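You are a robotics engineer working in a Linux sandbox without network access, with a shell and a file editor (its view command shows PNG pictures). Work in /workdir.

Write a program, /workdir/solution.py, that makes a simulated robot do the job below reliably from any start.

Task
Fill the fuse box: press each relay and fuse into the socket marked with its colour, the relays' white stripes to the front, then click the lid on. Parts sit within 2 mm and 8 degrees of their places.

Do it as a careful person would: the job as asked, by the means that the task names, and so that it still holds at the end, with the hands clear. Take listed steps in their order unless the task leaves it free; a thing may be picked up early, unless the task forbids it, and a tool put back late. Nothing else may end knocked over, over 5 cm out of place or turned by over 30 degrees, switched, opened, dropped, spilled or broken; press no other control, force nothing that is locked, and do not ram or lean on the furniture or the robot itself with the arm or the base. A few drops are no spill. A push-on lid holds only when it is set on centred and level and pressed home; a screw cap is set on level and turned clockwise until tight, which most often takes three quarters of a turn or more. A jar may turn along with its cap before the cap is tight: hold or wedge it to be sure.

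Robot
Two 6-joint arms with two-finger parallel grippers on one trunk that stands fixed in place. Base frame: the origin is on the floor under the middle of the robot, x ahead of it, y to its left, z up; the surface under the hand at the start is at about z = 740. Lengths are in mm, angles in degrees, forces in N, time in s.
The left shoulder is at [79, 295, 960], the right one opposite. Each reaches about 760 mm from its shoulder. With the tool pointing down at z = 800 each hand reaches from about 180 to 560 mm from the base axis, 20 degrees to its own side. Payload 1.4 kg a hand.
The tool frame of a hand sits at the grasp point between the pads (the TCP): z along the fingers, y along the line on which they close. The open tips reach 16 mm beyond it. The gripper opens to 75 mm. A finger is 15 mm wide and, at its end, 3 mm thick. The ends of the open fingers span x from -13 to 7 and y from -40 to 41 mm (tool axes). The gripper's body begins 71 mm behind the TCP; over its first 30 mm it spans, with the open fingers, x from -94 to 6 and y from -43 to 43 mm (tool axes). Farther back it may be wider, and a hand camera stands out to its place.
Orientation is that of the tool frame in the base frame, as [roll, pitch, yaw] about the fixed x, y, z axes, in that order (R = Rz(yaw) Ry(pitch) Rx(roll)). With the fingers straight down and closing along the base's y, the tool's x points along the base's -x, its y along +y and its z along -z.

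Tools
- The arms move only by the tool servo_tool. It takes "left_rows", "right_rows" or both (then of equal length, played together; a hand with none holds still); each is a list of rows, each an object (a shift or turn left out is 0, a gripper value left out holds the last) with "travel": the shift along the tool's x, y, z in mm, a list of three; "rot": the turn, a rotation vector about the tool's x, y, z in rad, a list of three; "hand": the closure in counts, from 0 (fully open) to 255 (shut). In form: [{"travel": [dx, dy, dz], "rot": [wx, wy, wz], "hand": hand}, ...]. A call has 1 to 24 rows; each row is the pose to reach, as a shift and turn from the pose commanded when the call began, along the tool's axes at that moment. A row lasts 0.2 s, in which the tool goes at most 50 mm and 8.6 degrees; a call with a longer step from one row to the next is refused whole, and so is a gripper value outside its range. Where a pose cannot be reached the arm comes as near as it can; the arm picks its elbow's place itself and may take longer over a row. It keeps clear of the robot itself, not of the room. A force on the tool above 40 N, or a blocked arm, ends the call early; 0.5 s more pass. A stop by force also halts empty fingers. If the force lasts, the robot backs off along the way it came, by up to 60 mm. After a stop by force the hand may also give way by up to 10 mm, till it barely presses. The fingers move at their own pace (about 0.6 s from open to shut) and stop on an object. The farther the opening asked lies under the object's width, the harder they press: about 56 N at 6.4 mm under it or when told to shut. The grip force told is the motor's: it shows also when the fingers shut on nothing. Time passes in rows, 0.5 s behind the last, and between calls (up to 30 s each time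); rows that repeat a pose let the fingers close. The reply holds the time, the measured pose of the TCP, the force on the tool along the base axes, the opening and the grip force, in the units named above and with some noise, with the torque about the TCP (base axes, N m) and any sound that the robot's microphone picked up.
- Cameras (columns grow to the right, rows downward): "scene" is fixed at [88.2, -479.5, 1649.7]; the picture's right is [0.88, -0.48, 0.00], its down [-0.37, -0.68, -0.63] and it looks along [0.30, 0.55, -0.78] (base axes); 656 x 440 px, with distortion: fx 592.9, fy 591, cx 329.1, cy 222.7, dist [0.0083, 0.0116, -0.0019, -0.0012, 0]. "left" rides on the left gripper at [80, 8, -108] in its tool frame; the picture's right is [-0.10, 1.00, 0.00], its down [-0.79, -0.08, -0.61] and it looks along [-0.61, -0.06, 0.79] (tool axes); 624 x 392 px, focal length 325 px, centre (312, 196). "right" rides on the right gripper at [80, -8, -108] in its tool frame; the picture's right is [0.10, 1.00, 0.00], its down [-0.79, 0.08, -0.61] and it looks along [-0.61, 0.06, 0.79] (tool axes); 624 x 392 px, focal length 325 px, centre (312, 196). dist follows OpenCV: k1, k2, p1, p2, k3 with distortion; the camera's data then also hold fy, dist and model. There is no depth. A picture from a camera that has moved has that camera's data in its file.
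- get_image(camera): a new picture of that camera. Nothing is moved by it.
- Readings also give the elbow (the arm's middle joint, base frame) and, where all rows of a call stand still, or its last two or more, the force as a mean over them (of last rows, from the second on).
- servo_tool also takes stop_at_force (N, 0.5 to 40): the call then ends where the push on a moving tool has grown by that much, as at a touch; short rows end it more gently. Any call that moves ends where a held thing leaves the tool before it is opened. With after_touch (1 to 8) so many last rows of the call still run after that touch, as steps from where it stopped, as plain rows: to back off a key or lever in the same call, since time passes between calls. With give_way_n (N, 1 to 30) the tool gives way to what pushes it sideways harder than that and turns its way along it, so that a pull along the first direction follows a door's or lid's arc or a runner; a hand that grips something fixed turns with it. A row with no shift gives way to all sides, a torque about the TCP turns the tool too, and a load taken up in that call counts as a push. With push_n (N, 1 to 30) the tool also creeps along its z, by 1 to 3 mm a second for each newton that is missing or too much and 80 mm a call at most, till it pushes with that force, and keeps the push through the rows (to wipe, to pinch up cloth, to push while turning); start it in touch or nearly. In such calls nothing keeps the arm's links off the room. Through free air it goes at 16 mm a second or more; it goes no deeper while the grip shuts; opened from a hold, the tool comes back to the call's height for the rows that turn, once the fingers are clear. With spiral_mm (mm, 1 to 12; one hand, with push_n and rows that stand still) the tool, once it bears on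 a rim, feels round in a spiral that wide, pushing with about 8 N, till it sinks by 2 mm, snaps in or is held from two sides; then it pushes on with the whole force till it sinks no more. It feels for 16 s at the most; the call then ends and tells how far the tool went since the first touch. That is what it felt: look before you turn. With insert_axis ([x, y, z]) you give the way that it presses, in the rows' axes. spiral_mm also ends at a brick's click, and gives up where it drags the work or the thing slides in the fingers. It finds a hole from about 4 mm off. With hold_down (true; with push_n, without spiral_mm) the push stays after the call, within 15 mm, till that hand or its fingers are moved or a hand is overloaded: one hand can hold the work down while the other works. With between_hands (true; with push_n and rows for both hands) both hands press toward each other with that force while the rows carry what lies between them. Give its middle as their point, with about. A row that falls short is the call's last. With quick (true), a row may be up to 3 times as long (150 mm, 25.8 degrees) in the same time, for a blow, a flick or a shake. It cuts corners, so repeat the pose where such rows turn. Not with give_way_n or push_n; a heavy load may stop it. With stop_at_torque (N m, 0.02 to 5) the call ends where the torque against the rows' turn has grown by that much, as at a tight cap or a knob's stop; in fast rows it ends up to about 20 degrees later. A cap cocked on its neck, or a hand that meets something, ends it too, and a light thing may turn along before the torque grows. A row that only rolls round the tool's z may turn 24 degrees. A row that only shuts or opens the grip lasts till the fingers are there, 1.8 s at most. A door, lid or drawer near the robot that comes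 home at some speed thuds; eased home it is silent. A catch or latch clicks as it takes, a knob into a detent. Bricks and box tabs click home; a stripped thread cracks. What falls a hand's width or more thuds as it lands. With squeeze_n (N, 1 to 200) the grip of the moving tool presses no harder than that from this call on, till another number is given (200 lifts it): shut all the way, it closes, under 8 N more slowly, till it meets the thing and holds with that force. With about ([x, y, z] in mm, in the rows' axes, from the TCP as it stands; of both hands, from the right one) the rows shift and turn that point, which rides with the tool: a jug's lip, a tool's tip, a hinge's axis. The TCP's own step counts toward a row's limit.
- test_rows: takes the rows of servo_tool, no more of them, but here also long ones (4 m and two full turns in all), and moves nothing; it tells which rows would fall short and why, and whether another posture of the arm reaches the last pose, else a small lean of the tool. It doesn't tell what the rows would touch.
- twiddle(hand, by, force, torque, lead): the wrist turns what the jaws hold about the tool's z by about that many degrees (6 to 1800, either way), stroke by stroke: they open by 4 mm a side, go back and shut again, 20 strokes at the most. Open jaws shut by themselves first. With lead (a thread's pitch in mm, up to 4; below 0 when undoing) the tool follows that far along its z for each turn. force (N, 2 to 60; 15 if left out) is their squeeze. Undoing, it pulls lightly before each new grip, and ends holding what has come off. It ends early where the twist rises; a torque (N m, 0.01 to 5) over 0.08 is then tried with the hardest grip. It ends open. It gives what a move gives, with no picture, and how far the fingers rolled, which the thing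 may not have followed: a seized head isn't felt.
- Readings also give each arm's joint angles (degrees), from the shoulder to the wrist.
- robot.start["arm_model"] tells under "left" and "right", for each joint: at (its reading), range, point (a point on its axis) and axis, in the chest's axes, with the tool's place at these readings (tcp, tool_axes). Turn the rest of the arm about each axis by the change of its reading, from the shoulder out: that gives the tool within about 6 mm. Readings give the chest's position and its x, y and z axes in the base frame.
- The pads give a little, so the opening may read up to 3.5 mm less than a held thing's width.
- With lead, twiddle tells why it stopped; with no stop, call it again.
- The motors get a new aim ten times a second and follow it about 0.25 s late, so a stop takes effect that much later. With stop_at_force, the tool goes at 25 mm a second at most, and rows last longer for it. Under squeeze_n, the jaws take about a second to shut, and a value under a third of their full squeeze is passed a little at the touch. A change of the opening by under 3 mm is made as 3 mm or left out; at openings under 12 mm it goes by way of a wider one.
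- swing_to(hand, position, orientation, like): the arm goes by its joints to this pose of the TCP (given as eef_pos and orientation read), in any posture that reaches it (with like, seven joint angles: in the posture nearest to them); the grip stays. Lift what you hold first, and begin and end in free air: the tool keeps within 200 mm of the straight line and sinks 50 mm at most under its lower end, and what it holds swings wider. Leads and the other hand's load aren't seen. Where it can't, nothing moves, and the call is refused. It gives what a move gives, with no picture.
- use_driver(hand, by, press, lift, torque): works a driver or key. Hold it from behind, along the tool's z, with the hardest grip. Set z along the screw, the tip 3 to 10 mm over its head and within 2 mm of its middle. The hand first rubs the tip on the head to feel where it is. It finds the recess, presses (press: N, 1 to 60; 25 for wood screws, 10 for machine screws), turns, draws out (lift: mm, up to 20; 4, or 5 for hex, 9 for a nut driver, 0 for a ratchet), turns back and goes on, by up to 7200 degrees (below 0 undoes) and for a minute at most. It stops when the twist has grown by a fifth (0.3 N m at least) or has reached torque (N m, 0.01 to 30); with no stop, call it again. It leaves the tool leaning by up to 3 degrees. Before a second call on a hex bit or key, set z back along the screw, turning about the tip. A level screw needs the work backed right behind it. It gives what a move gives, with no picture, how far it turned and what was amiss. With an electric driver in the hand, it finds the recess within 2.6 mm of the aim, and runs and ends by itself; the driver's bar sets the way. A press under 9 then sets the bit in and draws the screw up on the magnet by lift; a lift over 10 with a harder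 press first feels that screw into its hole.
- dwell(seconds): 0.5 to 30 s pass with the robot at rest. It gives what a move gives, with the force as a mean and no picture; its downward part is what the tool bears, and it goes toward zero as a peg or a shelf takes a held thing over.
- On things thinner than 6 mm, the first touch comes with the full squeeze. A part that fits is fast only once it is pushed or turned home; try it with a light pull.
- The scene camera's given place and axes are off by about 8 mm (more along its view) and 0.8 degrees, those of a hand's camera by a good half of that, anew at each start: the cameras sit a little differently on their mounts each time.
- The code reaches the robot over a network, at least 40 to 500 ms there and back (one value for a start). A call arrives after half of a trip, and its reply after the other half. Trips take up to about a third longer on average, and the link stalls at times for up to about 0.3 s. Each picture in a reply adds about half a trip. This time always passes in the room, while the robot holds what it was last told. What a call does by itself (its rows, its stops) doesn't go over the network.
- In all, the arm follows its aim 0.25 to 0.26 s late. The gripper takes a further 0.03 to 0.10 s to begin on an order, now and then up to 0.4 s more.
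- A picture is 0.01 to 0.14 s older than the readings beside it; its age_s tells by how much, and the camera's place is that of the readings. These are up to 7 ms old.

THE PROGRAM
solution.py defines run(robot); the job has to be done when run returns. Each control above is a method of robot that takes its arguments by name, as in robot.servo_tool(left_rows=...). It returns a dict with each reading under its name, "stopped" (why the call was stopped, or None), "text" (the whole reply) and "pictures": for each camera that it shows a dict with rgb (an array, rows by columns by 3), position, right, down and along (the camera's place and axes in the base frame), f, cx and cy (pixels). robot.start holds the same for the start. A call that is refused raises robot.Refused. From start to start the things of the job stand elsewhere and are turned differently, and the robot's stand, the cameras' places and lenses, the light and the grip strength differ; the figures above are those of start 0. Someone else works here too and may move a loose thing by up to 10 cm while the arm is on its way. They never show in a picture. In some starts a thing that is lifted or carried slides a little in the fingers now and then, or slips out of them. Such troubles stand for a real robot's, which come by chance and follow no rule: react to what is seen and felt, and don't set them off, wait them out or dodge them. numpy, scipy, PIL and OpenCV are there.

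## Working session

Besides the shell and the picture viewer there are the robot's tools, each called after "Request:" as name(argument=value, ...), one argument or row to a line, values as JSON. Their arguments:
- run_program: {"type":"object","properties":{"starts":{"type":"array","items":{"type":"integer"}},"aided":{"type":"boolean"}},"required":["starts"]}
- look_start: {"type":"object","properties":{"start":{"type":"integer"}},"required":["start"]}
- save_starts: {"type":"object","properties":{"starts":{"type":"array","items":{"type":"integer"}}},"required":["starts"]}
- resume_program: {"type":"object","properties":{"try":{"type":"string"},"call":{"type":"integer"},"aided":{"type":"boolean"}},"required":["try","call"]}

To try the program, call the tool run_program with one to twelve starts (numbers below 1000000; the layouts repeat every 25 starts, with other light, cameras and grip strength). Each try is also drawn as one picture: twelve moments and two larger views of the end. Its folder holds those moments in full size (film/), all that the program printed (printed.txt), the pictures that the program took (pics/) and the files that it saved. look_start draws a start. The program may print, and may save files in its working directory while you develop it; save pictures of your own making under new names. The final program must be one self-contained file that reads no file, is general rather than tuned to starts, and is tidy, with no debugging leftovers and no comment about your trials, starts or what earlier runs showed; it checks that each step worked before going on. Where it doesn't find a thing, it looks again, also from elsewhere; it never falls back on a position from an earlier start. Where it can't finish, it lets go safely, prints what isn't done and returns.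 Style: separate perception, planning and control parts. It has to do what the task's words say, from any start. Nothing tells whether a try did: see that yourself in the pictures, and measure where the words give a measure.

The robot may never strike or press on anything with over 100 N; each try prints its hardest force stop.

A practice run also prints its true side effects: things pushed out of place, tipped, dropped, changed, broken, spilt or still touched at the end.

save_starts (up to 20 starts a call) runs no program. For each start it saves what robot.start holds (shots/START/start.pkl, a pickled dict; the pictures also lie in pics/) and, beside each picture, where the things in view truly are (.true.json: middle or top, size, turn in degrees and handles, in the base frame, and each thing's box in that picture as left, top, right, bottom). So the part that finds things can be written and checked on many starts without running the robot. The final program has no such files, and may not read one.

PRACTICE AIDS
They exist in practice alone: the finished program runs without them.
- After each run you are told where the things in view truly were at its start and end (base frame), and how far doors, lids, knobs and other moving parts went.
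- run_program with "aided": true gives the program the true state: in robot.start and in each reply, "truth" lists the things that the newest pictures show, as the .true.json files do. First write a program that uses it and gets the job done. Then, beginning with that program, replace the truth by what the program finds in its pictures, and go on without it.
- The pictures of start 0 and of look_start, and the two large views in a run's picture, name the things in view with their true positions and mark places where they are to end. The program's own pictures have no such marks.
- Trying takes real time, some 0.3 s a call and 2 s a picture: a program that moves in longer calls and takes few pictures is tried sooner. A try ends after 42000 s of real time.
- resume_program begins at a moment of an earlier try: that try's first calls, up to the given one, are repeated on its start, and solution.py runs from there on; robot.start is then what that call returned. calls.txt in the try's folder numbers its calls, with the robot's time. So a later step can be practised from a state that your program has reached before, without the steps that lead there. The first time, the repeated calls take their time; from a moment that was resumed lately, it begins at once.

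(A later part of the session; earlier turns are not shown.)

Request:
run_program(
  starts=[159,160,161,162,163,164,165,166,167,168,169,170],
)

```text
start 159: the program ran to its end; ended at 622 s after 366 calls; force stops 0; side effects: none; picture: runs/059_start159/film.png
truly, at the start (base frame, mm): grey relay middle [330.0, 175.0, 767.0], turned -69.0 degrees; black relay middle [351.0, 121.0, 767.0], turned -69.0 degrees; purple relay middle [374.0, 223.0, 767.0], turned -69.0 degrees; black relay middle [395.0, 168.0, 767.0], turned -69.0 degrees; grey relay middle [309.0, 229.0, 767.0], turned -69.0 degrees; orange fuse middle [609.0, -209.0, 765.0], turned -81.0 degrees; yellow fuse middle [552.0, -219.0, 765.0], turned -81.0 degrees; blue fuse middle [632.0, -346.0, 765.0], turned -81.0 degrees; green fuse middle [567.0, -310.0, 765.0], turned -81.0 degrees; red fuse middle [624.0, -300.0, 765.0], turned -81.0 degrees; yellow fuse middle [559.0, -264.0, 765.0], turned -81.0 degrees; orange fuse middle [617.0, -255.0, 765.0], turned -81.0 degrees; green fuse middle [574.0, -355.0, 765.0], turned -81.0 degrees; fuse box lid middle [578.0, 358.0, 773.0], turned -64.0 degrees; relay holder middle [357.0, 185.0, 750.0], turned -69.0 degrees; scrap tray middle [405.0, -770.0, 754.0], turned -90.0 degrees
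truly, at the end (base frame, mm): grey relay middle [552.0, -80.0, 783.0], turned -89.0 degrees; black relay middle [552.0, -30.0, 783.0], turned -89.0 degrees; purple relay middle [552.0, 20.0, 784.0], turned -90.0 degrees; black relay middle [552.0, 70.0, 783.0], turned -91.0 degrees; grey relay middle [552.0, 120.0, 784.0], turned -90.0 degrees; orange fuse middle [498.0, 127.0, 781.0], turned -90.0 degrees; yellow fuse middle [498.0, 96.0, 781.0], turned -90.0 degrees; blue fuse middle [498.0, 66.0, 781.0], turned -90.0 degrees; green fuse middle [498.0, 35.0, 781.0], turned -90.0 degrees; red fuse middle [498.0, 5.0, 781.0], turned -90.0 degrees; yellow fuse middle [498.0, -26.0, 781.0], turned -90.0 degrees; orange fuse middle [498.0, -56.0, 781.0], turned -90.0 degrees; green fuse middle [498.0, -87.0, 781.0], turned -90.0 degrees; fuse box lid middle [520.0, 20.0, 801.0], turned -90.0 degrees; relay holder middle [357.0, 185.0, 750.0], turned -69.0 degrees; fuse holder middle [592.0, -282.0, 750.0], turned -80.0 degrees
All relays and fuses are in and the lid is on.

start 160: the program ran to its end; ended at 779 s after 446 calls; force stops 0; side effects: none; picture: runs/059_start160/film.png
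truly, at the start (base frame, mm): grey relay middle [319.0, 270.0, 767.0], turned -61.0 degrees; black relay middle [348.0, 219.0, 767.0], turned -61.0 degrees; purple relay middle [356.0, 324.0, 767.0], turned -61.0 degrees; black relay middle [384.0, 273.0, 767.0], turned -61.0 degrees; grey relay middle [291.0, 321.0, 767.0], turned -61.0 degrees; orange fuse middle [369.0, -134.0, 765.0], turned -85.0 degrees; yellow fuse middle [311.0, -139.0, 765.0], turned -85.0 degrees; blue fuse middle [381.0, -272.0, 765.0], turned -85.0 degrees; green fuse middle [319.0, -231.0, 765.0], turned -85.0 degrees; red fuse middle [377.0, -226.0, 765.0], turned -85.0 degrees; yellow fuse middle [315.0, -185.0, 765.0], turned -85.0 degrees; orange fuse middle [373.0, -180.0, 765.0], turned -85.0 degrees; green fuse middle [323.0, -277.0, 765.0], turned -85.0 degrees; fuse box lid middle [630.0, 350.0, 773.0], turned -75.0 degrees; fuse holder middle [346.0, -205.0, 750.0], turned -85.0 degrees; relay holder middle [345.0, 284.0, 750.0], turned -61.0 degrees
truly, at the end (base frame, mm): grey relay middle [552.0, 120.0, 784.0], turned -90.0 degrees; black relay middle [552.0, 70.0, 784.0], turned -90.0 degrees; purple relay middle [552.0, 20.0, 784.0], turned -90.0 degrees; black relay middle [552.0, -30.0, 784.0], turned -90.0 degrees; grey relay middle [552.0, -80.0, 784.0], turned -90.0 degrees; orange fuse middle [498.0, -56.0, 781.0], turned -90.0 degrees; yellow fuse middle [498.0, -26.0, 781.0], turned -90.0 degrees; blue fuse middle [498.0, 66.0, 781.0], turned -90.0 degrees; green fuse middle [498.0, 35.0, 781.0], turned -90.0 degrees; red fuse middle [498.0, 5.0, 781.0], turned -90.0 degrees; yellow fuse middle [498.0, 96.0, 781.0], turned -90.0 degrees; orange fuse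 middle [498.0, 127.0, 781.0], turned -90.0 degrees; green fuse middle [498.0, -87.0, 781.0], turned -90.0 degrees; fuse box lid middle [520.0, 20.0, 801.0], turned -90.0 degrees; relay holder middle [344.0, 285.0, 750.0], turned -61.0 degrees; fuse holder middle [346.0, -205.0, 750.0], turned -85.0 degrees
Setback: the grey relay has turned in the fingers.
All relays and fuses are in and the lid is on.

start 161: the program ran to its end; ended at 663 s after 356 calls; force stops 0; side effects: none; picture: runs/059_start161/film.png
truly, at the start (base frame, mm): grey relay middle [369.0, 274.0, 767.0], turned -83.0 degrees; black relay middle [376.0, 216.0, 767.0], turned -83.0 degrees; purple relay middle [423.0, 310.0, 767.0], turned -83.0 degrees; black relay middle [430.0, 252.0, 767.0], turned -83.0 degrees; grey relay middle [362.0, 332.0, 767.0], turned -83.0 degrees; orange fuse middle [510.0, -203.0, 765.0], turned -117.0 degrees; yellow fuse middle [459.0, -176.0, 765.0], turned -117.0 degrees; blue fuse middle [448.0, -326.0, 765.0], turned -117.0 degrees; green fuse middle [417.0, -258.0, 765.0], turned -117.0 degrees; red fuse middle [469.0, -285.0, 765.0], turned -117.0 degrees; yellow fuse middle [438.0, -217.0, 765.0], turned -117.0 degrees; orange fuse middle [490.0, -244.0, 765.0], turned -117.0 degrees; green fuse middle [396.0, -299.0, 765.0], turned -117.0 degrees; fuse box lid middle [565.0, 335.0, 773.0], turned -85.0 degrees; relay holder middle [397.0, 278.0, 750.0], turned -83.0 degrees; fuse holder middle [453.0, -251.0, 750.0], turned -117.0 degrees
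truly, at the end (base frame, mm): grey relay middle [552.0, -80.0, 784.0], turned -89.0 degrees; black relay middle [552.0, -30.0, 784.0], turned -90.0 degrees; purple relay middle [552.0, 20.0, 784.0], turned -90.0 degrees; black relay middle [552.0, 70.0, 784.0], turned -90.0 degrees; grey relay middle [552.0, 120.0, 784.0], turned -90.0 degrees; orange fuse middle [498.0, 127.0, 781.0], turned -90.0 degrees; yellow fuse middle [498.0, -26.0, 781.0], turned -90.0 degrees; blue fuse middle [498.0, 66.0, 781.0], turned -90.0 degrees; green fuse middle [498.0, 35.0, 781.0], turned -90.0 degrees; red fuse middle [498.0, 5.0, 781.0], turned -90.0 degrees; yellow fuse middle [498.0, 96.0, 781.0], turned -90.0 degrees; orange fuse middle [498.0, -56.0, 781.0], turned -90.0 degrees; green fuse middle [498.0, -87.0, 781.0], turned -90.0 degrees; fuse box lid middle [520.0, 20.0, 801.0], turned -90.0 degrees; relay holder middle [397.0, 279.0, 750.0], turned -83.0 degrees; fuse holder middle [453.0, -251.0, 750.0], turned -117.0 degrees
All relays and fuses are in and the lid is on.

start 162: the program ran to its end; ended at 722 s after 374 calls; force stops 0; side effects: none; picture: runs/059_start162/film.png
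truly, at the start (base frame, mm): grey relay middle [384.0, 282.0, 767.0], turned -65.0 degrees; black relay middle [408.0, 229.0, 767.0], turned -65.0 degrees; purple relay middle [424.0, 333.0, 767.0], turned -65.0 degrees; black relay middle [448.0, 280.0, 767.0], turned -65.0 degrees; grey relay middle [359.0, 334.0, 767.0], turned -65.0 degrees; orange fuse middle [399.0, -138.0, 765.0], turned -55.0 degrees; yellow fuse middle [352.0, -172.0, 765.0], turned -55.0 degrees; blue fuse middle [479.0, -251.0, 765.0], turned -55.0 degrees; green fuse middle [405.0, -247.0, 765.0], turned -55.0 degrees; red fuse middle [453.0, -213.0, 765.0], turned -55.0 degrees; yellow fuse middle [379.0, -210.0, 765.0], turned -55.0 degrees; orange fuse middle [426.0, -176.0, 765.0], turned -55.0 degrees; green fuse middle [432.0, -284.0, 765.0], turned -55.0 degrees; fuse box lid middle [611.0, 367.0, 773.0], turned -101.0 degrees; relay holder middle [410.0, 294.0, 750.0], turned -65.0 degrees; fuse holder middle [416.0, -211.0, 750.0], turned -55.0 degrees
truly, at the end (base frame, mm): grey relay middle [552.0, -80.0, 784.0], turned -90.0 degrees; black relay middle [552.0, -30.0, 784.0], turned -90.0 degrees; purple relay middle [552.0, 20.0, 784.0], turned -91.0 degrees; black relay middle [552.0, 70.0, 784.0], turned -91.0 degrees; grey relay middle [552.0, 120.0, 783.0], turned -91.0 degrees; orange fuse middle [498.0, 127.0, 781.0], turned -90.0 degrees; yellow fuse middle [498.0, 96.0, 781.0], turned -90.0 degrees; blue fuse middle [498.0, 66.0, 781.0], turned -90.0 degrees; green fuse middle [498.0, 35.0, 781.0], turned -90.0 degrees; red fuse middle [498.0, 5.0, 781.0], turned -90.0 degrees; yellow fuse middle [498.0, -26.0, 781.0], turned -90.0 degrees; orange fuse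 middle [498.0, -56.0, 781.0], turned -90.0 degrees; green fuse middle [498.0, -87.0, 781.0], turned -90.0 degrees; fuse box lid middle [520.0, 20.0, 801.0], turned -90.0 degrees; relay holder middle [410.0, 294.0, 750.0], turned -65.0 degrees; fuse holder middle [416.0, -212.0, 750.0], turned -55.0 degrees
All relays and fuses are in and the lid is on.

start 163: the program ran to its end; ended at 670 s after 346 calls; force stops 0; side effects: none; picture: runs/059_start163/film.png
truly, at the start (base frame, mm): grey relay middle [444.0, 302.0, 767.0], turned -97.0 degrees; black relay middle [436.0, 244.0, 767.0], turned -97.0 degrees; purple relay middle [505.0, 323.0, 767.0], turned -97.0 degrees; black relay middle [498.0, 266.0, 767.0], turned -97.0 degrees; grey relay middle [451.0, 360.0, 767.0], turned -97.0 degrees; orange fuse middle [396.0, -174.0, 765.0], turned -64.0 degrees; yellow fuse middle [344.0, -199.0, 765.0], turned -64.0 degrees; blue fuse middle [456.0, -299.0, 765.0], turned -64.0 degrees; green fuse middle [384.0, -282.0, 765.0], turned -64.0 degrees; red fuse middle [436.0, -257.0, 765.0], turned -64.0 degrees; yellow fuse middle [364.0, -241.0, 765.0], turned -64.0 degrees; orange fuse middle [416.0, -216.0, 765.0], turned -64.0 degrees; fuse box lid middle [627.0, 311.0, 773.0], turned -96.0 degrees; relay holder middle [473.0, 298.0, 750.0], turned -97.0 degrees; fuse holder middle [400.0, -249.0, 750.0], turned -64.0 degrees; scrap tray middle [405.0, -770.0, 754.0], turned -90.0 degrees
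truly, at the end (base frame, mm): grey relay middle [552.0, 120.0, 784.0], turned -90.0 degrees; black relay middle [552.0, -30.0, 784.0], turned -90.0 degrees; purple relay middle [552.0, 20.0, 783.0], turned -91.0 degrees; black relay middle [552.0, 70.0, 783.0], turned -90.0 degrees; grey relay middle [552.0, -80.0, 783.0], turned -89.0 degrees; orange fuse middle [498.0, 127.0, 781.0], turned -90.0 degrees; yellow fuse middle [498.0, -26.0, 781.0], turned -90.0 degrees; blue fuse middle [498.0, 66.0, 781.0], turned -90.0 degrees; green fuse middle [498.0, -87.0, 781.0], turned -90.0 degrees; red fuse middle [498.0, 5.0, 781.0], turned -90.0 degrees; yellow fuse middle [498.0, 96.0, 781.0], turned -90.0 degrees; orange fuse middle [498.0, -56.0, 781.0], turned -90.0 degrees; green fuse middle [498.0, 35.0, 781.0], turned -90.0 degrees; fuse box lid middle [520.0, 20.0, 801.0], turned -90.0 degrees; relay holder middle [473.0, 298.0, 750.0], turned -97.0 degrees; fuse holder middle [399.0, -247.0, 750.0], turned -64.0 degrees
All relays and fuses are in and the lid is on.

start 164: the program ran to its end; ended at 740 s after 349 calls; force stops 0; side effects: none; picture: runs/059_start164/film.png
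truly, at the start (base frame, mm): grey relay middle [436.0, 167.0, 767.0], turned -70.0 degrees; black relay middle [456.0, 113.0, 767.0], turned -70.0 degrees; purple relay middle [481.0, 214.0, 767.0], turned -70.0 degrees; black relay middle [501.0, 160.0, 767.0], turned -70.0 degrees; grey relay middle [416.0, 222.0, 767.0], turned -70.0 degrees; orange fuse middle [570.0, -321.0, 765.0], turned -112.0 degrees; yellow fuse middle [517.0, -299.0, 765.0], turned -112.0 degrees; blue fuse middle [519.0, -449.0, 765.0], turned -112.0 degrees; green fuse middle [482.0, -385.0, 765.0], turned -112.0 degrees; red fuse middle [536.0, -406.0, 765.0], turned -112.0 degrees; yellow fuse middle [499.0, -342.0, 765.0], turned -112.0 degrees; orange fuse middle [553.0, -364.0, 765.0], turned -112.0 degrees; green fuse middle [465.0, -427.0, 765.0], turned -112.0 degrees; fuse box lid middle [620.0, 220.0, 773.0], turned -90.0 degrees; fuse holder middle [518.0, -374.0, 750.0], turned -112.0 degrees; relay holder middle [463.0, 177.0, 750.0], turned -70.0 degrees
truly, at the end (base frame, mm): grey relay middle [552.0, -180.0, 783.0], turned -89.0 degrees; black relay middle [552.0, -130.0, 783.0], turned -90.0 degrees; purple relay middle [552.0, -80.0, 784.0], turned -89.0 degrees; black relay middle [552.0, -30.0, 784.0], turned -90.0 degrees; grey relay middle [552.0, 20.0, 784.0], turned -90.0 degrees; orange fuse middle [498.0, 27.0, 781.0], turned -90.0 degrees; yellow fuse middle [498.0, -4.0, 781.0], turned -90.0 degrees; blue fuse middle [498.0, -34.0, 781.0], turned -90.0 degrees; green fuse middle [498.0, -65.0, 781.0], turned -90.0 degrees; red fuse middle [498.0, -95.0, 781.0], turned -90.0 degrees; yellow fuse middle [498.0, -126.0, 781.0], turned -90.0 degrees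; orange fuse middle [498.0, -156.0, 781.0], turned -90.0 degrees; green fuse middle [498.0, -187.0, 781.0], turned -90.0 degrees; fuse box lid middle [520.0, -80.0, 801.0], turned -90.0 degrees; fuse holder middle [518.0, -374.0, 750.0], turned -112.0 degrees; relay holder middle [464.0, 177.0, 750.0], turned -70.0 degrees
All relays and fuses are in and the lid is on.

start 165: the program ran to its end; ended at 704 s after 354 calls; force stops 0; side effects: none; picture: runs/059_start165/film.png
truly, at the start (base frame, mm): grey relay middle [426.0, 272.0, 767.0], turned -95.0 degrees; black relay middle [420.0, 214.0, 767.0], turned -95.0 degrees; purple relay middle [486.0, 295.0, 767.0], turned -95.0 degrees; black relay middle [481.0, 237.0, 767.0], turned -95.0 degrees; grey relay middle [431.0, 330.0, 767.0], turned -95.0 degrees; orange fuse middle [508.0, -192.0, 765.0], turned -99.0 degrees; yellow fuse middle [450.0, -183.0, 765.0], turned -99.0 degrees; blue fuse middle [486.0, -329.0, 765.0], turned -99.0 degrees; green fuse middle [436.0, -274.0, 765.0], turned -99.0 degrees; red fuse middle [493.0, -283.0, 765.0], turned -99.0 degrees; yellow fuse middle [443.0, -229.0, 765.0], turned -99.0 degrees; orange fuse middle [500.0, -238.0, 765.0], turned -99.0 degrees; green fuse middle [429.0, -320.0, 765.0], turned -99.0 degrees; fuse box lid middle [610.0, 303.0, 773.0], turned -93.0 degrees; relay holder middle [454.0, 269.0, 750.0], turned -95.0 degrees; fuse holder middle [468.0, -256.0, 750.0], turned -99.0 degrees
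truly, at the end (base frame, mm): grey relay middle [552.0, 120.0, 784.0], turned -90.0 degrees; black relay middle [552.0, 70.0, 784.0], turned -90.0 degrees; purple relay middle [552.0, 20.0, 783.0], turned -91.0 degrees; black relay middle [552.0, -30.0, 784.0], turned -90.0 degrees; grey relay middle [552.0, -80.0, 784.0], turned -89.0 degrees; orange fuse middle [498.0, 127.0, 781.0], turned -90.0 degrees; yellow fuse middle [498.0, 96.0, 781.0], turned -90.0 degrees; blue fuse middle [498.0, 66.0, 781.0], turned -90.0 degrees; green fuse middle [498.0, 35.0, 781.0], turned -90.0 degrees; red fuse middle [498.0, 5.0, 781.0], turned -90.0 degrees; yellow fuse middle [498.0, -26.0, 781.0], turned -90.0 degrees; orange fuse middle [498.0, -56.0, 781.0], turned -90.0 degrees; green fuse middle [498.0, -87.0, 781.0], turned -90.0 degrees; fuse box lid middle [520.0, 20.0, 801.0], turned -90.0 degrees; relay holder middle [454.0, 269.0, 750.0], turned -95.0 degrees; fuse holder middle [468.0, -256.0, 750.0], turned -99.0 degrees
All relays and fuses are in and the lid is on.

start 166: the program ran to its end; ended at 653 s after 342 calls; force stops 0; side effects: none; picture: runs/059_start166/film.png
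truly, at the start (base frame, mm): grey relay middle [388.0, 271.0, 767.0], turned -112.0 degrees; black relay middle [366.0, 217.0, 767.0], turned -112.0 degrees; purple relay middle [452.0, 276.0, 767.0], turned -112.0 degrees; black relay middle [431.0, 222.0, 767.0], turned -112.0 degrees; grey relay middle [410.0, 325.0, 767.0], turned -112.0 degrees; orange fuse middle [602.0, -167.0, 765.0], turned -72.0 degrees; yellow fuse middle [546.0, -185.0, 765.0], turned -72.0 degrees; blue fuse middle [643.0, -299.0, 765.0], turned -72.0 degrees; green fuse middle [574.0, -273.0, 765.0], turned -72.0 degrees; red fuse middle [629.0, -255.0, 765.0], turned -72.0 degrees; yellow fuse middle [560.0, -229.0, 765.0], turned -72.0 degrees; orange fuse middle [615.0, -211.0, 765.0], turned -72.0 degrees; green fuse middle [588.0, -316.0, 765.0], turned -72.0 degrees; fuse box lid middle [617.0, 359.0, 773.0], turned 71.0 degrees; relay holder middle [415.0, 260.0, 750.0], turned -112.0 degrees; scrap tray middle [405.0, -770.0, 754.0], turned -90.0 degrees
truly, at the end (base frame, mm): grey relay middle [552.0, 120.0, 783.0], turned -90.0 degrees; black relay middle [552.0, -30.0, 784.0], turned -91.0 degrees; purple relay middle [552.0, 20.0, 783.0], turned -91.0 degrees; black relay middle [552.0, 70.0, 783.0], turned -91.0 degrees; grey relay middle [552.0, -80.0, 784.0], turned -90.0 degrees; orange fuse middle [498.0, 127.0, 781.0], turned -90.0 degrees; yellow fuse middle [498.0, 96.0, 781.0], turned -90.0 degrees; blue fuse middle [498.0, 66.0, 782.0], turned -90.0 degrees; green fuse middle [498.0, 35.0, 781.0], turned -90.0 degrees; red fuse middle [498.0, 5.0, 781.0], turned -90.0 degrees; yellow fuse middle [498.0, -26.0, 781.0], turned -90.0 degrees; orange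 fuse middle [498.0, -56.0, 781.0], turned -90.0 degrees; green fuse middle [498.0, -87.0, 781.0], turned -90.0 degrees; fuse box lid middle [520.0, 20.0, 801.0], turned 90.0 degrees; relay holder middle [415.0, 260.0, 750.0], turned -112.0 degrees; fuse holder middle [595.0, -242.0, 750.0], turned -73.0 degrees
All relays and fuses are in and the lid is on.

start 167: the program ran to its end; ended at 694 s after 383 calls; force stops 0; side effects: none; picture: runs/059_start167/film.png
truly, at the start (base frame, mm): grey relay middle [381.0, 293.0, 767.0], turned -97.0 degrees; black relay middle [374.0, 235.0, 767.0], turned -97.0 degrees; purple relay middle [442.0, 315.0, 767.0], turned -97.0 degrees; black relay middle [435.0, 257.0, 767.0], turned -97.0 degrees; grey relay middle [388.0, 350.0, 767.0], turned -97.0 degrees; orange fuse middle [572.0, -192.0, 765.0], turned -68.0 degrees; yellow fuse middle [518.0, -213.0, 765.0], turned -68.0 degrees; blue fuse middle [623.0, -320.0, 765.0], turned -68.0 degrees; green fuse middle [552.0, -299.0, 765.0], turned -68.0 degrees; red fuse middle [606.0, -277.0, 765.0], turned -68.0 degrees; yellow fuse middle [535.0, -256.0, 765.0], turned -68.0 degrees; orange fuse middle [589.0, -234.0, 765.0], turned -68.0 degrees; green fuse middle [569.0, -341.0, 765.0], turned -68.0 degrees; fuse box lid middle [596.0, 305.0, 773.0], turned -89.0 degrees; relay holder middle [410.0, 289.0, 750.0], turned -97.0 degrees; scrap tray middle [405.0, -770.0, 754.0], turned -90.0 degrees
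truly, at the end (base frame, mm): grey relay middle [552.0, 120.0, 784.0], turned -90.0 degrees; black relay middle [552.0, -30.0, 784.0], turned -91.0 degrees; purple relay middle [552.0, 20.0, 783.0], turned -91.0 degrees; black relay middle [552.0, 70.0, 783.0], turned -90.0 degrees; grey relay middle [552.0, -80.0, 784.0], turned -90.0 degrees; orange fuse middle [498.0, 127.0, 781.0], turned -90.0 degrees; yellow fuse middle [498.0, -26.0, 781.0], turned -90.0 degrees; blue fuse middle [498.0, 66.0, 781.0], turned -90.0 degrees; green fuse middle [498.0, 35.0, 781.0], turned -90.0 degrees; red fuse middle [498.0, 5.0, 781.0], turned -90.0 degrees; yellow fuse middle [498.0, 96.0, 781.0], turned -90.0 degrees; orange fuse middle [498.0, -56.0, 781.0], turned -90.0 degrees; green fuse middle [498.0, -87.0, 781.0], turned -90.0 degrees; fuse box lid middle [520.0, 20.0, 801.0], turned -90.0 degrees; relay holder middle [410.0, 289.0, 750.0], turned -97.0 degrees; fuse holder middle [570.0, -266.0, 750.0], turned -68.0 degrees
Setback: the yellow fuse slipped out of the fingers.
All relays and fuses are in and the lid is on.

start 168: the program ran to its end; ended at 717 s after 365 calls; force stops 0; side effects: none; picture: runs/059_start168/film.png
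truly, at the start (base frame, mm): grey relay middle [383.0, 254.0, 767.0], turned -54.0 degrees; black relay middle [417.0, 207.0, 767.0], turned -54.0 degrees; purple relay middle [413.0, 311.0, 767.0], turned -54.0 degrees; black relay middle [447.0, 265.0, 767.0], turned -54.0 degrees; grey relay middle [349.0, 301.0, 767.0], turned -54.0 degrees; orange fuse middle [548.0, -263.0, 765.0], turned -127.0 degrees; yellow fuse middle [502.0, -228.0, 765.0], turned -127.0 degrees; blue fuse middle [464.0, -373.0, 765.0], turned -127.0 degrees; green fuse middle [446.0, -301.0, 765.0], turned -127.0 degrees; red fuse middle [492.0, -336.0, 765.0], turned -127.0 degrees; yellow fuse middle [474.0, -265.0, 765.0], turned -127.0 degrees; orange fuse middle [520.0, -300.0, 765.0], turned -127.0 degrees; green fuse middle [418.0, -338.0, 765.0], turned -127.0 degrees; fuse box lid middle [605.0, 350.0, 773.0], turned -90.0 degrees; relay holder middle [407.0, 271.0, 750.0], turned -54.0 degrees; fuse holder middle [483.0, -301.0, 750.0], turned -127.0 degrees
truly, at the end (base frame, mm): grey relay middle [552.0, -80.0, 783.0], turned -89.0 degrees; black relay middle [552.0, -30.0, 784.0], turned -90.0 degrees; purple relay middle [552.0, 20.0, 784.0], turned -90.0 degrees; black relay middle [552.0, 70.0, 784.0], turned -90.0 degrees; grey relay middle [552.0, 120.0, 783.0], turned -90.0 degrees; orange fuse middle [498.0, 127.0, 781.0], turned -90.0 degrees; yellow fuse middle [498.0, 96.0, 781.0], turned -90.0 degrees; blue fuse middle [498.0, 66.0, 781.0], turned -90.0 degrees; green fuse middle [498.0, 35.0, 781.0], turned -90.0 degrees; red fuse middle [498.0, 5.0, 781.0], turned -90.0 degrees; yellow fuse middle [498.0, -26.0, 781.0], turned -90.0 degrees; orange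 fuse middle [498.0, -56.0, 781.0], turned -90.0 degrees; green fuse middle [498.0, -87.0, 781.0], turned -90.0 degrees; fuse box lid middle [520.0, 20.0, 801.0], turned -90.0 degrees; relay holder middle [407.0, 271.0, 750.0], turned -54.0 degrees; fuse holder middle [483.0, -300.0, 750.0], turned -128.0 degrees
All relays and fuses are in and the lid is on.

start 169: the program ran to its end; ended at 771 s after 354 calls; force stops 0; side effects: none; picture: runs/059_start169/film.png
truly, at the start (base frame, mm): grey relay middle [418.0, 339.0, 767.0], turned -94.0 degrees; black relay middle [414.0, 281.0, 767.0], turned -94.0 degrees; purple relay middle [478.0, 364.0, 767.0], turned -94.0 degrees; black relay middle [474.0, 307.0, 767.0], turned -94.0 degrees; grey relay middle [422.0, 397.0, 767.0], turned -94.0 degrees; orange fuse middle [394.0, -66.0, 765.0], turned -73.0 degrees; yellow fuse middle [339.0, -83.0, 765.0], turned -73.0 degrees; blue fuse middle [434.0, -198.0, 765.0], turned -73.0 degrees; green fuse middle [366.0, -171.0, 765.0], turned -73.0 degrees; red fuse middle [421.0, -154.0, 765.0], turned -73.0 degrees; yellow fuse middle [352.0, -127.0, 765.0], turned -73.0 degrees; orange fuse middle [408.0, -110.0, 765.0], turned -73.0 degrees; green fuse middle [379.0, -215.0, 765.0], turned -73.0 degrees; fuse box lid middle [610.0, 395.0, 773.0], turned -80.0 degrees; fuse holder middle [387.0, -140.0, 750.0], turned -73.0 degrees; relay holder middle [447.0, 337.0, 750.0], turned -94.0 degrees
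truly, at the end (base frame, mm): grey relay middle [552.0, 170.0, 783.0], turned -90.0 degrees; black relay middle [552.0, 20.0, 784.0], turned -90.0 degrees; purple relay middle [552.0, 70.0, 784.0], turned -90.0 degrees; black relay middle [552.0, 120.0, 783.0], turned -90.0 degrees; grey relay middle [552.0, -30.0, 784.0], turned -90.0 degrees; orange fuse middle [498.0, 177.0, 781.0], turned -90.0 degrees; yellow fuse middle [498.0, 146.0, 781.0], turned -90.0 degrees; blue fuse middle [498.0, 116.0, 781.0], turned -90.0 degrees; green fuse middle [498.0, -37.0, 781.0], turned -90.0 degrees; red fuse middle [498.0, 55.0, 781.0], turned -90.0 degrees; yellow fuse middle [498.0, 24.0, 781.0], turned -90.0 degrees; orange fuse middle [498.0, -6.0, 781.0], turned -90.0 degrees; green fuse middle [498.0, 85.0, 781.0], turned -90.0 degrees; fuse box lid middle [520.0, 70.0, 801.0], turned -90.0 degrees; relay holder middle [447.0, 337.0, 750.0], turned -94.0 degrees; fuse holder middle [387.0, -141.0, 750.0], turned -73.0 degrees
All relays and fuses are in and the lid is on.

start 170: the program ran to its end; ended at 880 s after 397 calls; force stops 0; side effects: none; picture: runs/059_start170/film.png
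truly, at the start (base frame, mm): grey relay middle [423.0, 257.0, 767.0], turned -62.0 degrees; black relay middle [450.0, 205.0, 767.0], turned -62.0 degrees; purple relay middle [461.0, 309.0, 767.0], turned -62.0 degrees; black relay middle [487.0, 258.0, 767.0], turned -62.0 degrees; grey relay middle [396.0, 308.0, 767.0], turned -62.0 degrees; orange fuse middle [607.0, -234.0, 765.0], turned -92.0 degrees; yellow fuse middle [483.0, -224.0, 744.0], turned 29.0 degrees; blue fuse middle [603.0, -372.0, 765.0], turned -92.0 degrees; green fuse middle [546.0, -325.0, 765.0], turned -92.0 degrees; red fuse middle [604.0, -326.0, 765.0], turned -92.0 degrees; yellow fuse middle [548.0, -279.0, 765.0], turned -92.0 degrees; orange fuse middle [606.0, -280.0, 765.0], turned -92.0 degrees; green fuse middle [545.0, -370.0, 765.0], turned -92.0 degrees; fuse box lid middle [627.0, 308.0, 773.0], turned -91.0 degrees; relay holder middle [448.0, 270.0, 750.0], turned -62.0 degrees; scrap tray middle [405.0, -770.0, 754.0], turned -90.0 degrees
truly, at the end (base frame, mm): grey relay middle [552.0, 120.0, 784.0], turned -90.0 degrees; black relay middle [552.0, -30.0, 784.0], turned -90.0 degrees; purple relay middle [552.0, 20.0, 783.0], turned -90.0 degrees; black relay middle [552.0, 70.0, 783.0], turned -90.0 degrees; grey relay middle [552.0, -80.0, 784.0], turned -90.0 degrees; orange fuse middle [498.0, 127.0, 781.0], turned -90.0 degrees; yellow fuse middle [498.0, 96.0, 781.0], turned 90.0 degrees; blue fuse middle [498.0, 66.0, 781.0], turned -90.0 degrees; green fuse middle [498.0, 35.0, 781.0], turned -90.0 degrees; red fuse middle [498.0, 5.0, 781.0], turned -90.0 degrees; yellow fuse middle [498.0, -26.0, 781.0], turned -90.0 degrees; orange fuse middle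 [498.0, -56.0, 781.0], turned -90.0 degrees; green fuse middle [498.0, -87.0, 781.0], turned -90.0 degrees; fuse box lid middle [520.0, 20.0, 801.0], turned -90.0 degrees; relay holder middle [448.0, 270.0, 750.0], turned -62.0 degrees; fuse holder middle [576.0, -302.0, 750.0], turned -92.0 degrees
Setback: the yellow fuse isn't where it was.
All relays and fuses are in and the lid is on.
```

View /workdir/runs/059_start167/film.png

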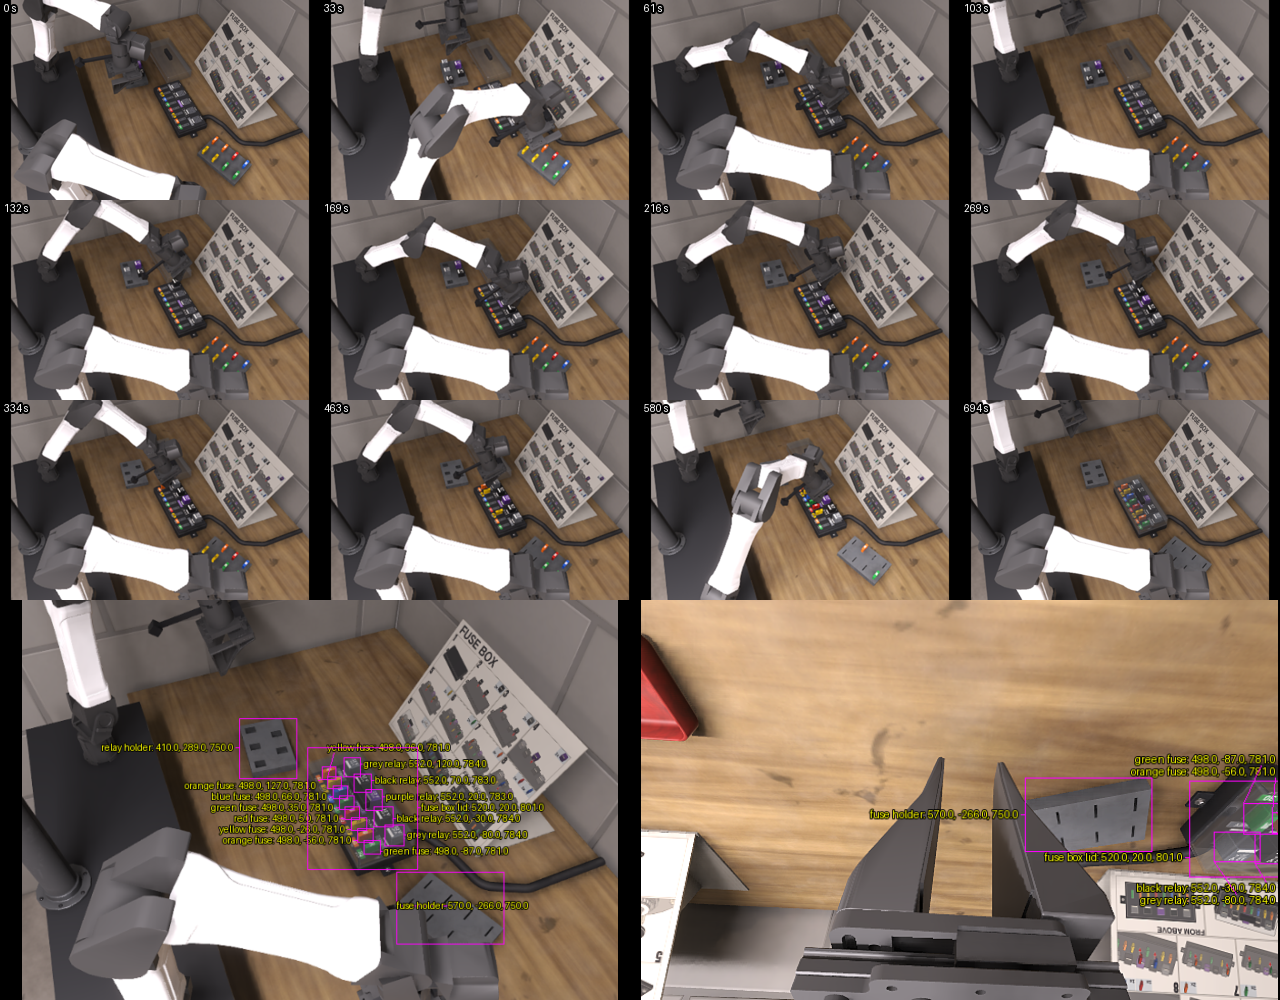

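View /workdir/runs/059_start170/film.png

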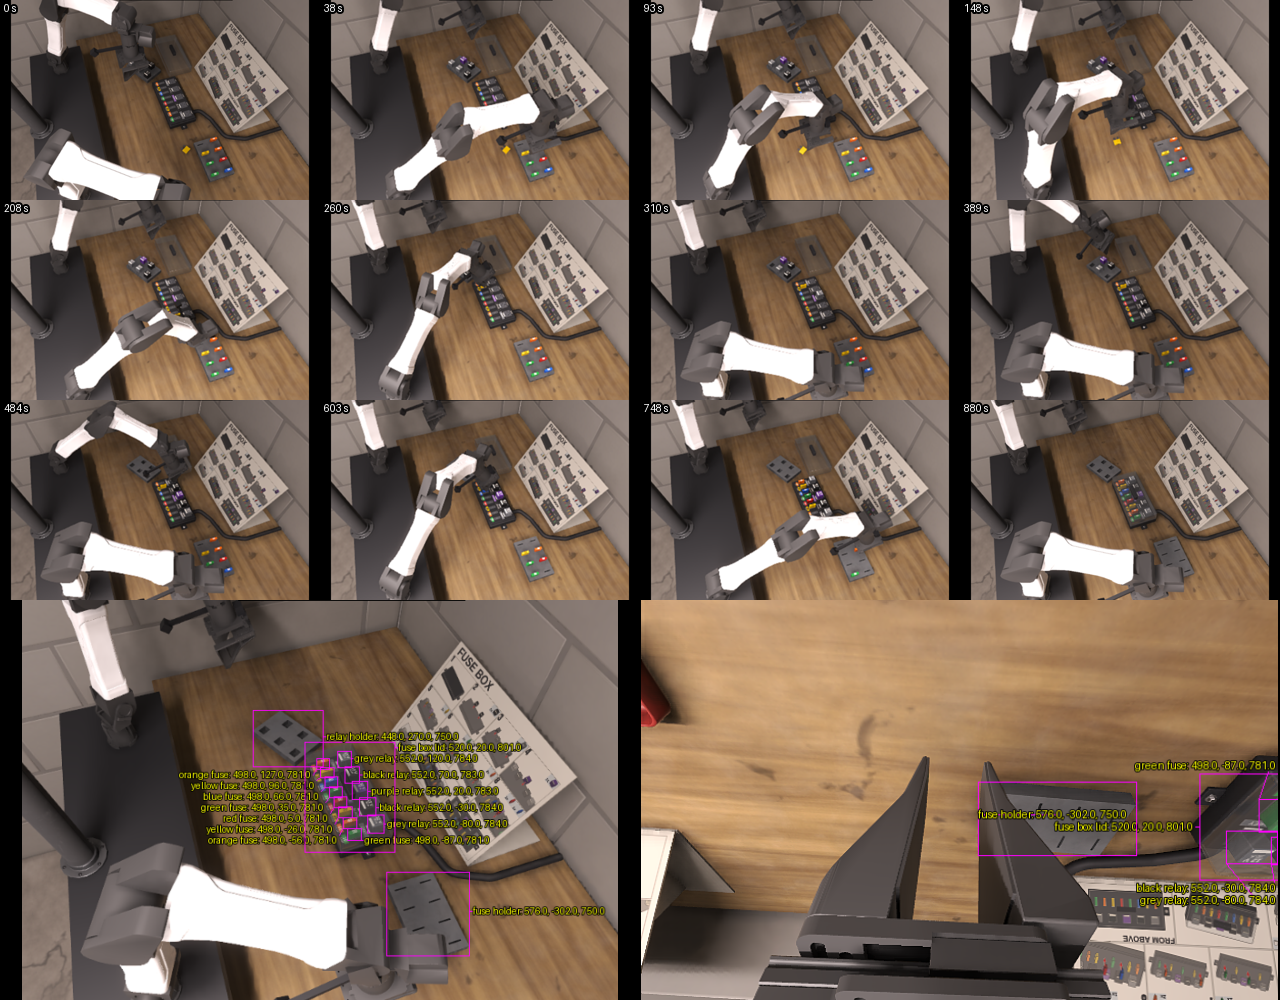

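```bash
cd /workdir && cmp solution.py keep/solution058.py && cmp solution.py runs/059_start170/solution.py && echo identical; grep -n "open(\|pickle\|truth\|savez\|imwrite\|sleep\|TODO\|debug\|print(" solution.py; echo ---; grep -n "#" solution.py | grep -v "=====" | cut -c1-170; echo ---; grep -n -i "trial\|earlier run\|start [0-9]\|practice" solution.py; cat runs/059_start1{60,67,70}/printed.txt
```

```text
identical
2103:        print(f"Setback: {setback}.")
2118:    print("Not done: " + "; ".join(undone) + "." if undone else "All relays and fuses are in and the lid is on.")
---
13:# Geometry. Lengths are in mm, angles in degrees; a pose is a 4x4 matrix.
14:# A thing's own frame has x to its rear, y to its left and z up.
88:# Perception: what the things look like
274:# Perception: finding a shape in a picture and fitting its pose
548:# Perception: the hand's own place in its camera
551:# A finger's outline in the tool frame, y counted outward from its pad: down its back, round the tip, up its far edge.
598:# Perception: colours
655:    # In bright light orange pales to yellow, but its number is white where yellow's is black.
686:# Perception: what stands where
873:        self.height += (LID_HOME[2, 3] + BOX_HEIGHT - LID_HEIGHT) / 2  # It may rest on the bench or on the box.
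946:# Perception: parts that have fallen
1029:    if face is not None and up[2] < -0.5:  # Pins cast shadows on this face.
1095:                    # Pins that point up from a relay take on its colour.
1113:# Planning: grasps, views and the order of the parts
1118:# The hand's leans, the best first. The extra ones reach more, but are no good for work at the box.
1291:# Planning: how a fallen part gets into a socket
1457:# Control: one arm with its gripper and camera
1650:# Control: the steps of the job
1653:# A way to work pins into their holes: the part's tilt, how far it is drawn forward,
1654:# how deep it is pressed meanwhile, and the ends of a sweep from side to side before that.
1671:    # Moving and looking
1738:    # Taking hold and letting go
1794:    # Working at the box
1816:    # Relays and fuses
1865:        # The arm is softest across its own plane, so a straight draw needs a sideways lead.
1881:            if rise > socket.kind.pins + 6:  # Something lies in the way.
1921:                source.unread = True  # The part may be in its slot or not.
1924:    # Parts that have fallen
1929:            self.box.attend(arm)  # A fallen part may lie aslant, so the sag learnt from one isn't kept.
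1965:        self.misses.append(tool)  # It counts as a miss till the part is held.
1986:        move_cost = 8 + 2 * self.effort[kind, colour]  # It grows, so that the part isn't moved to and fro.
1997:    # The lid
2052:    # The whole job
2073:            self.pick(stranded)  # The next step lays it on the bench, from where it goes on like a fallen part.
2092:# Control: the job from start to end
---
Setback: the grey relay has turned in the fingers.
All relays and fuses are in and the lid is on.
Setback: the yellow fuse slipped out of the fingers.
All relays and fuses are in and the lid is on.
Setback: the yellow fuse isn't where it was.
All relays and fuses are in and the lid is on.
```

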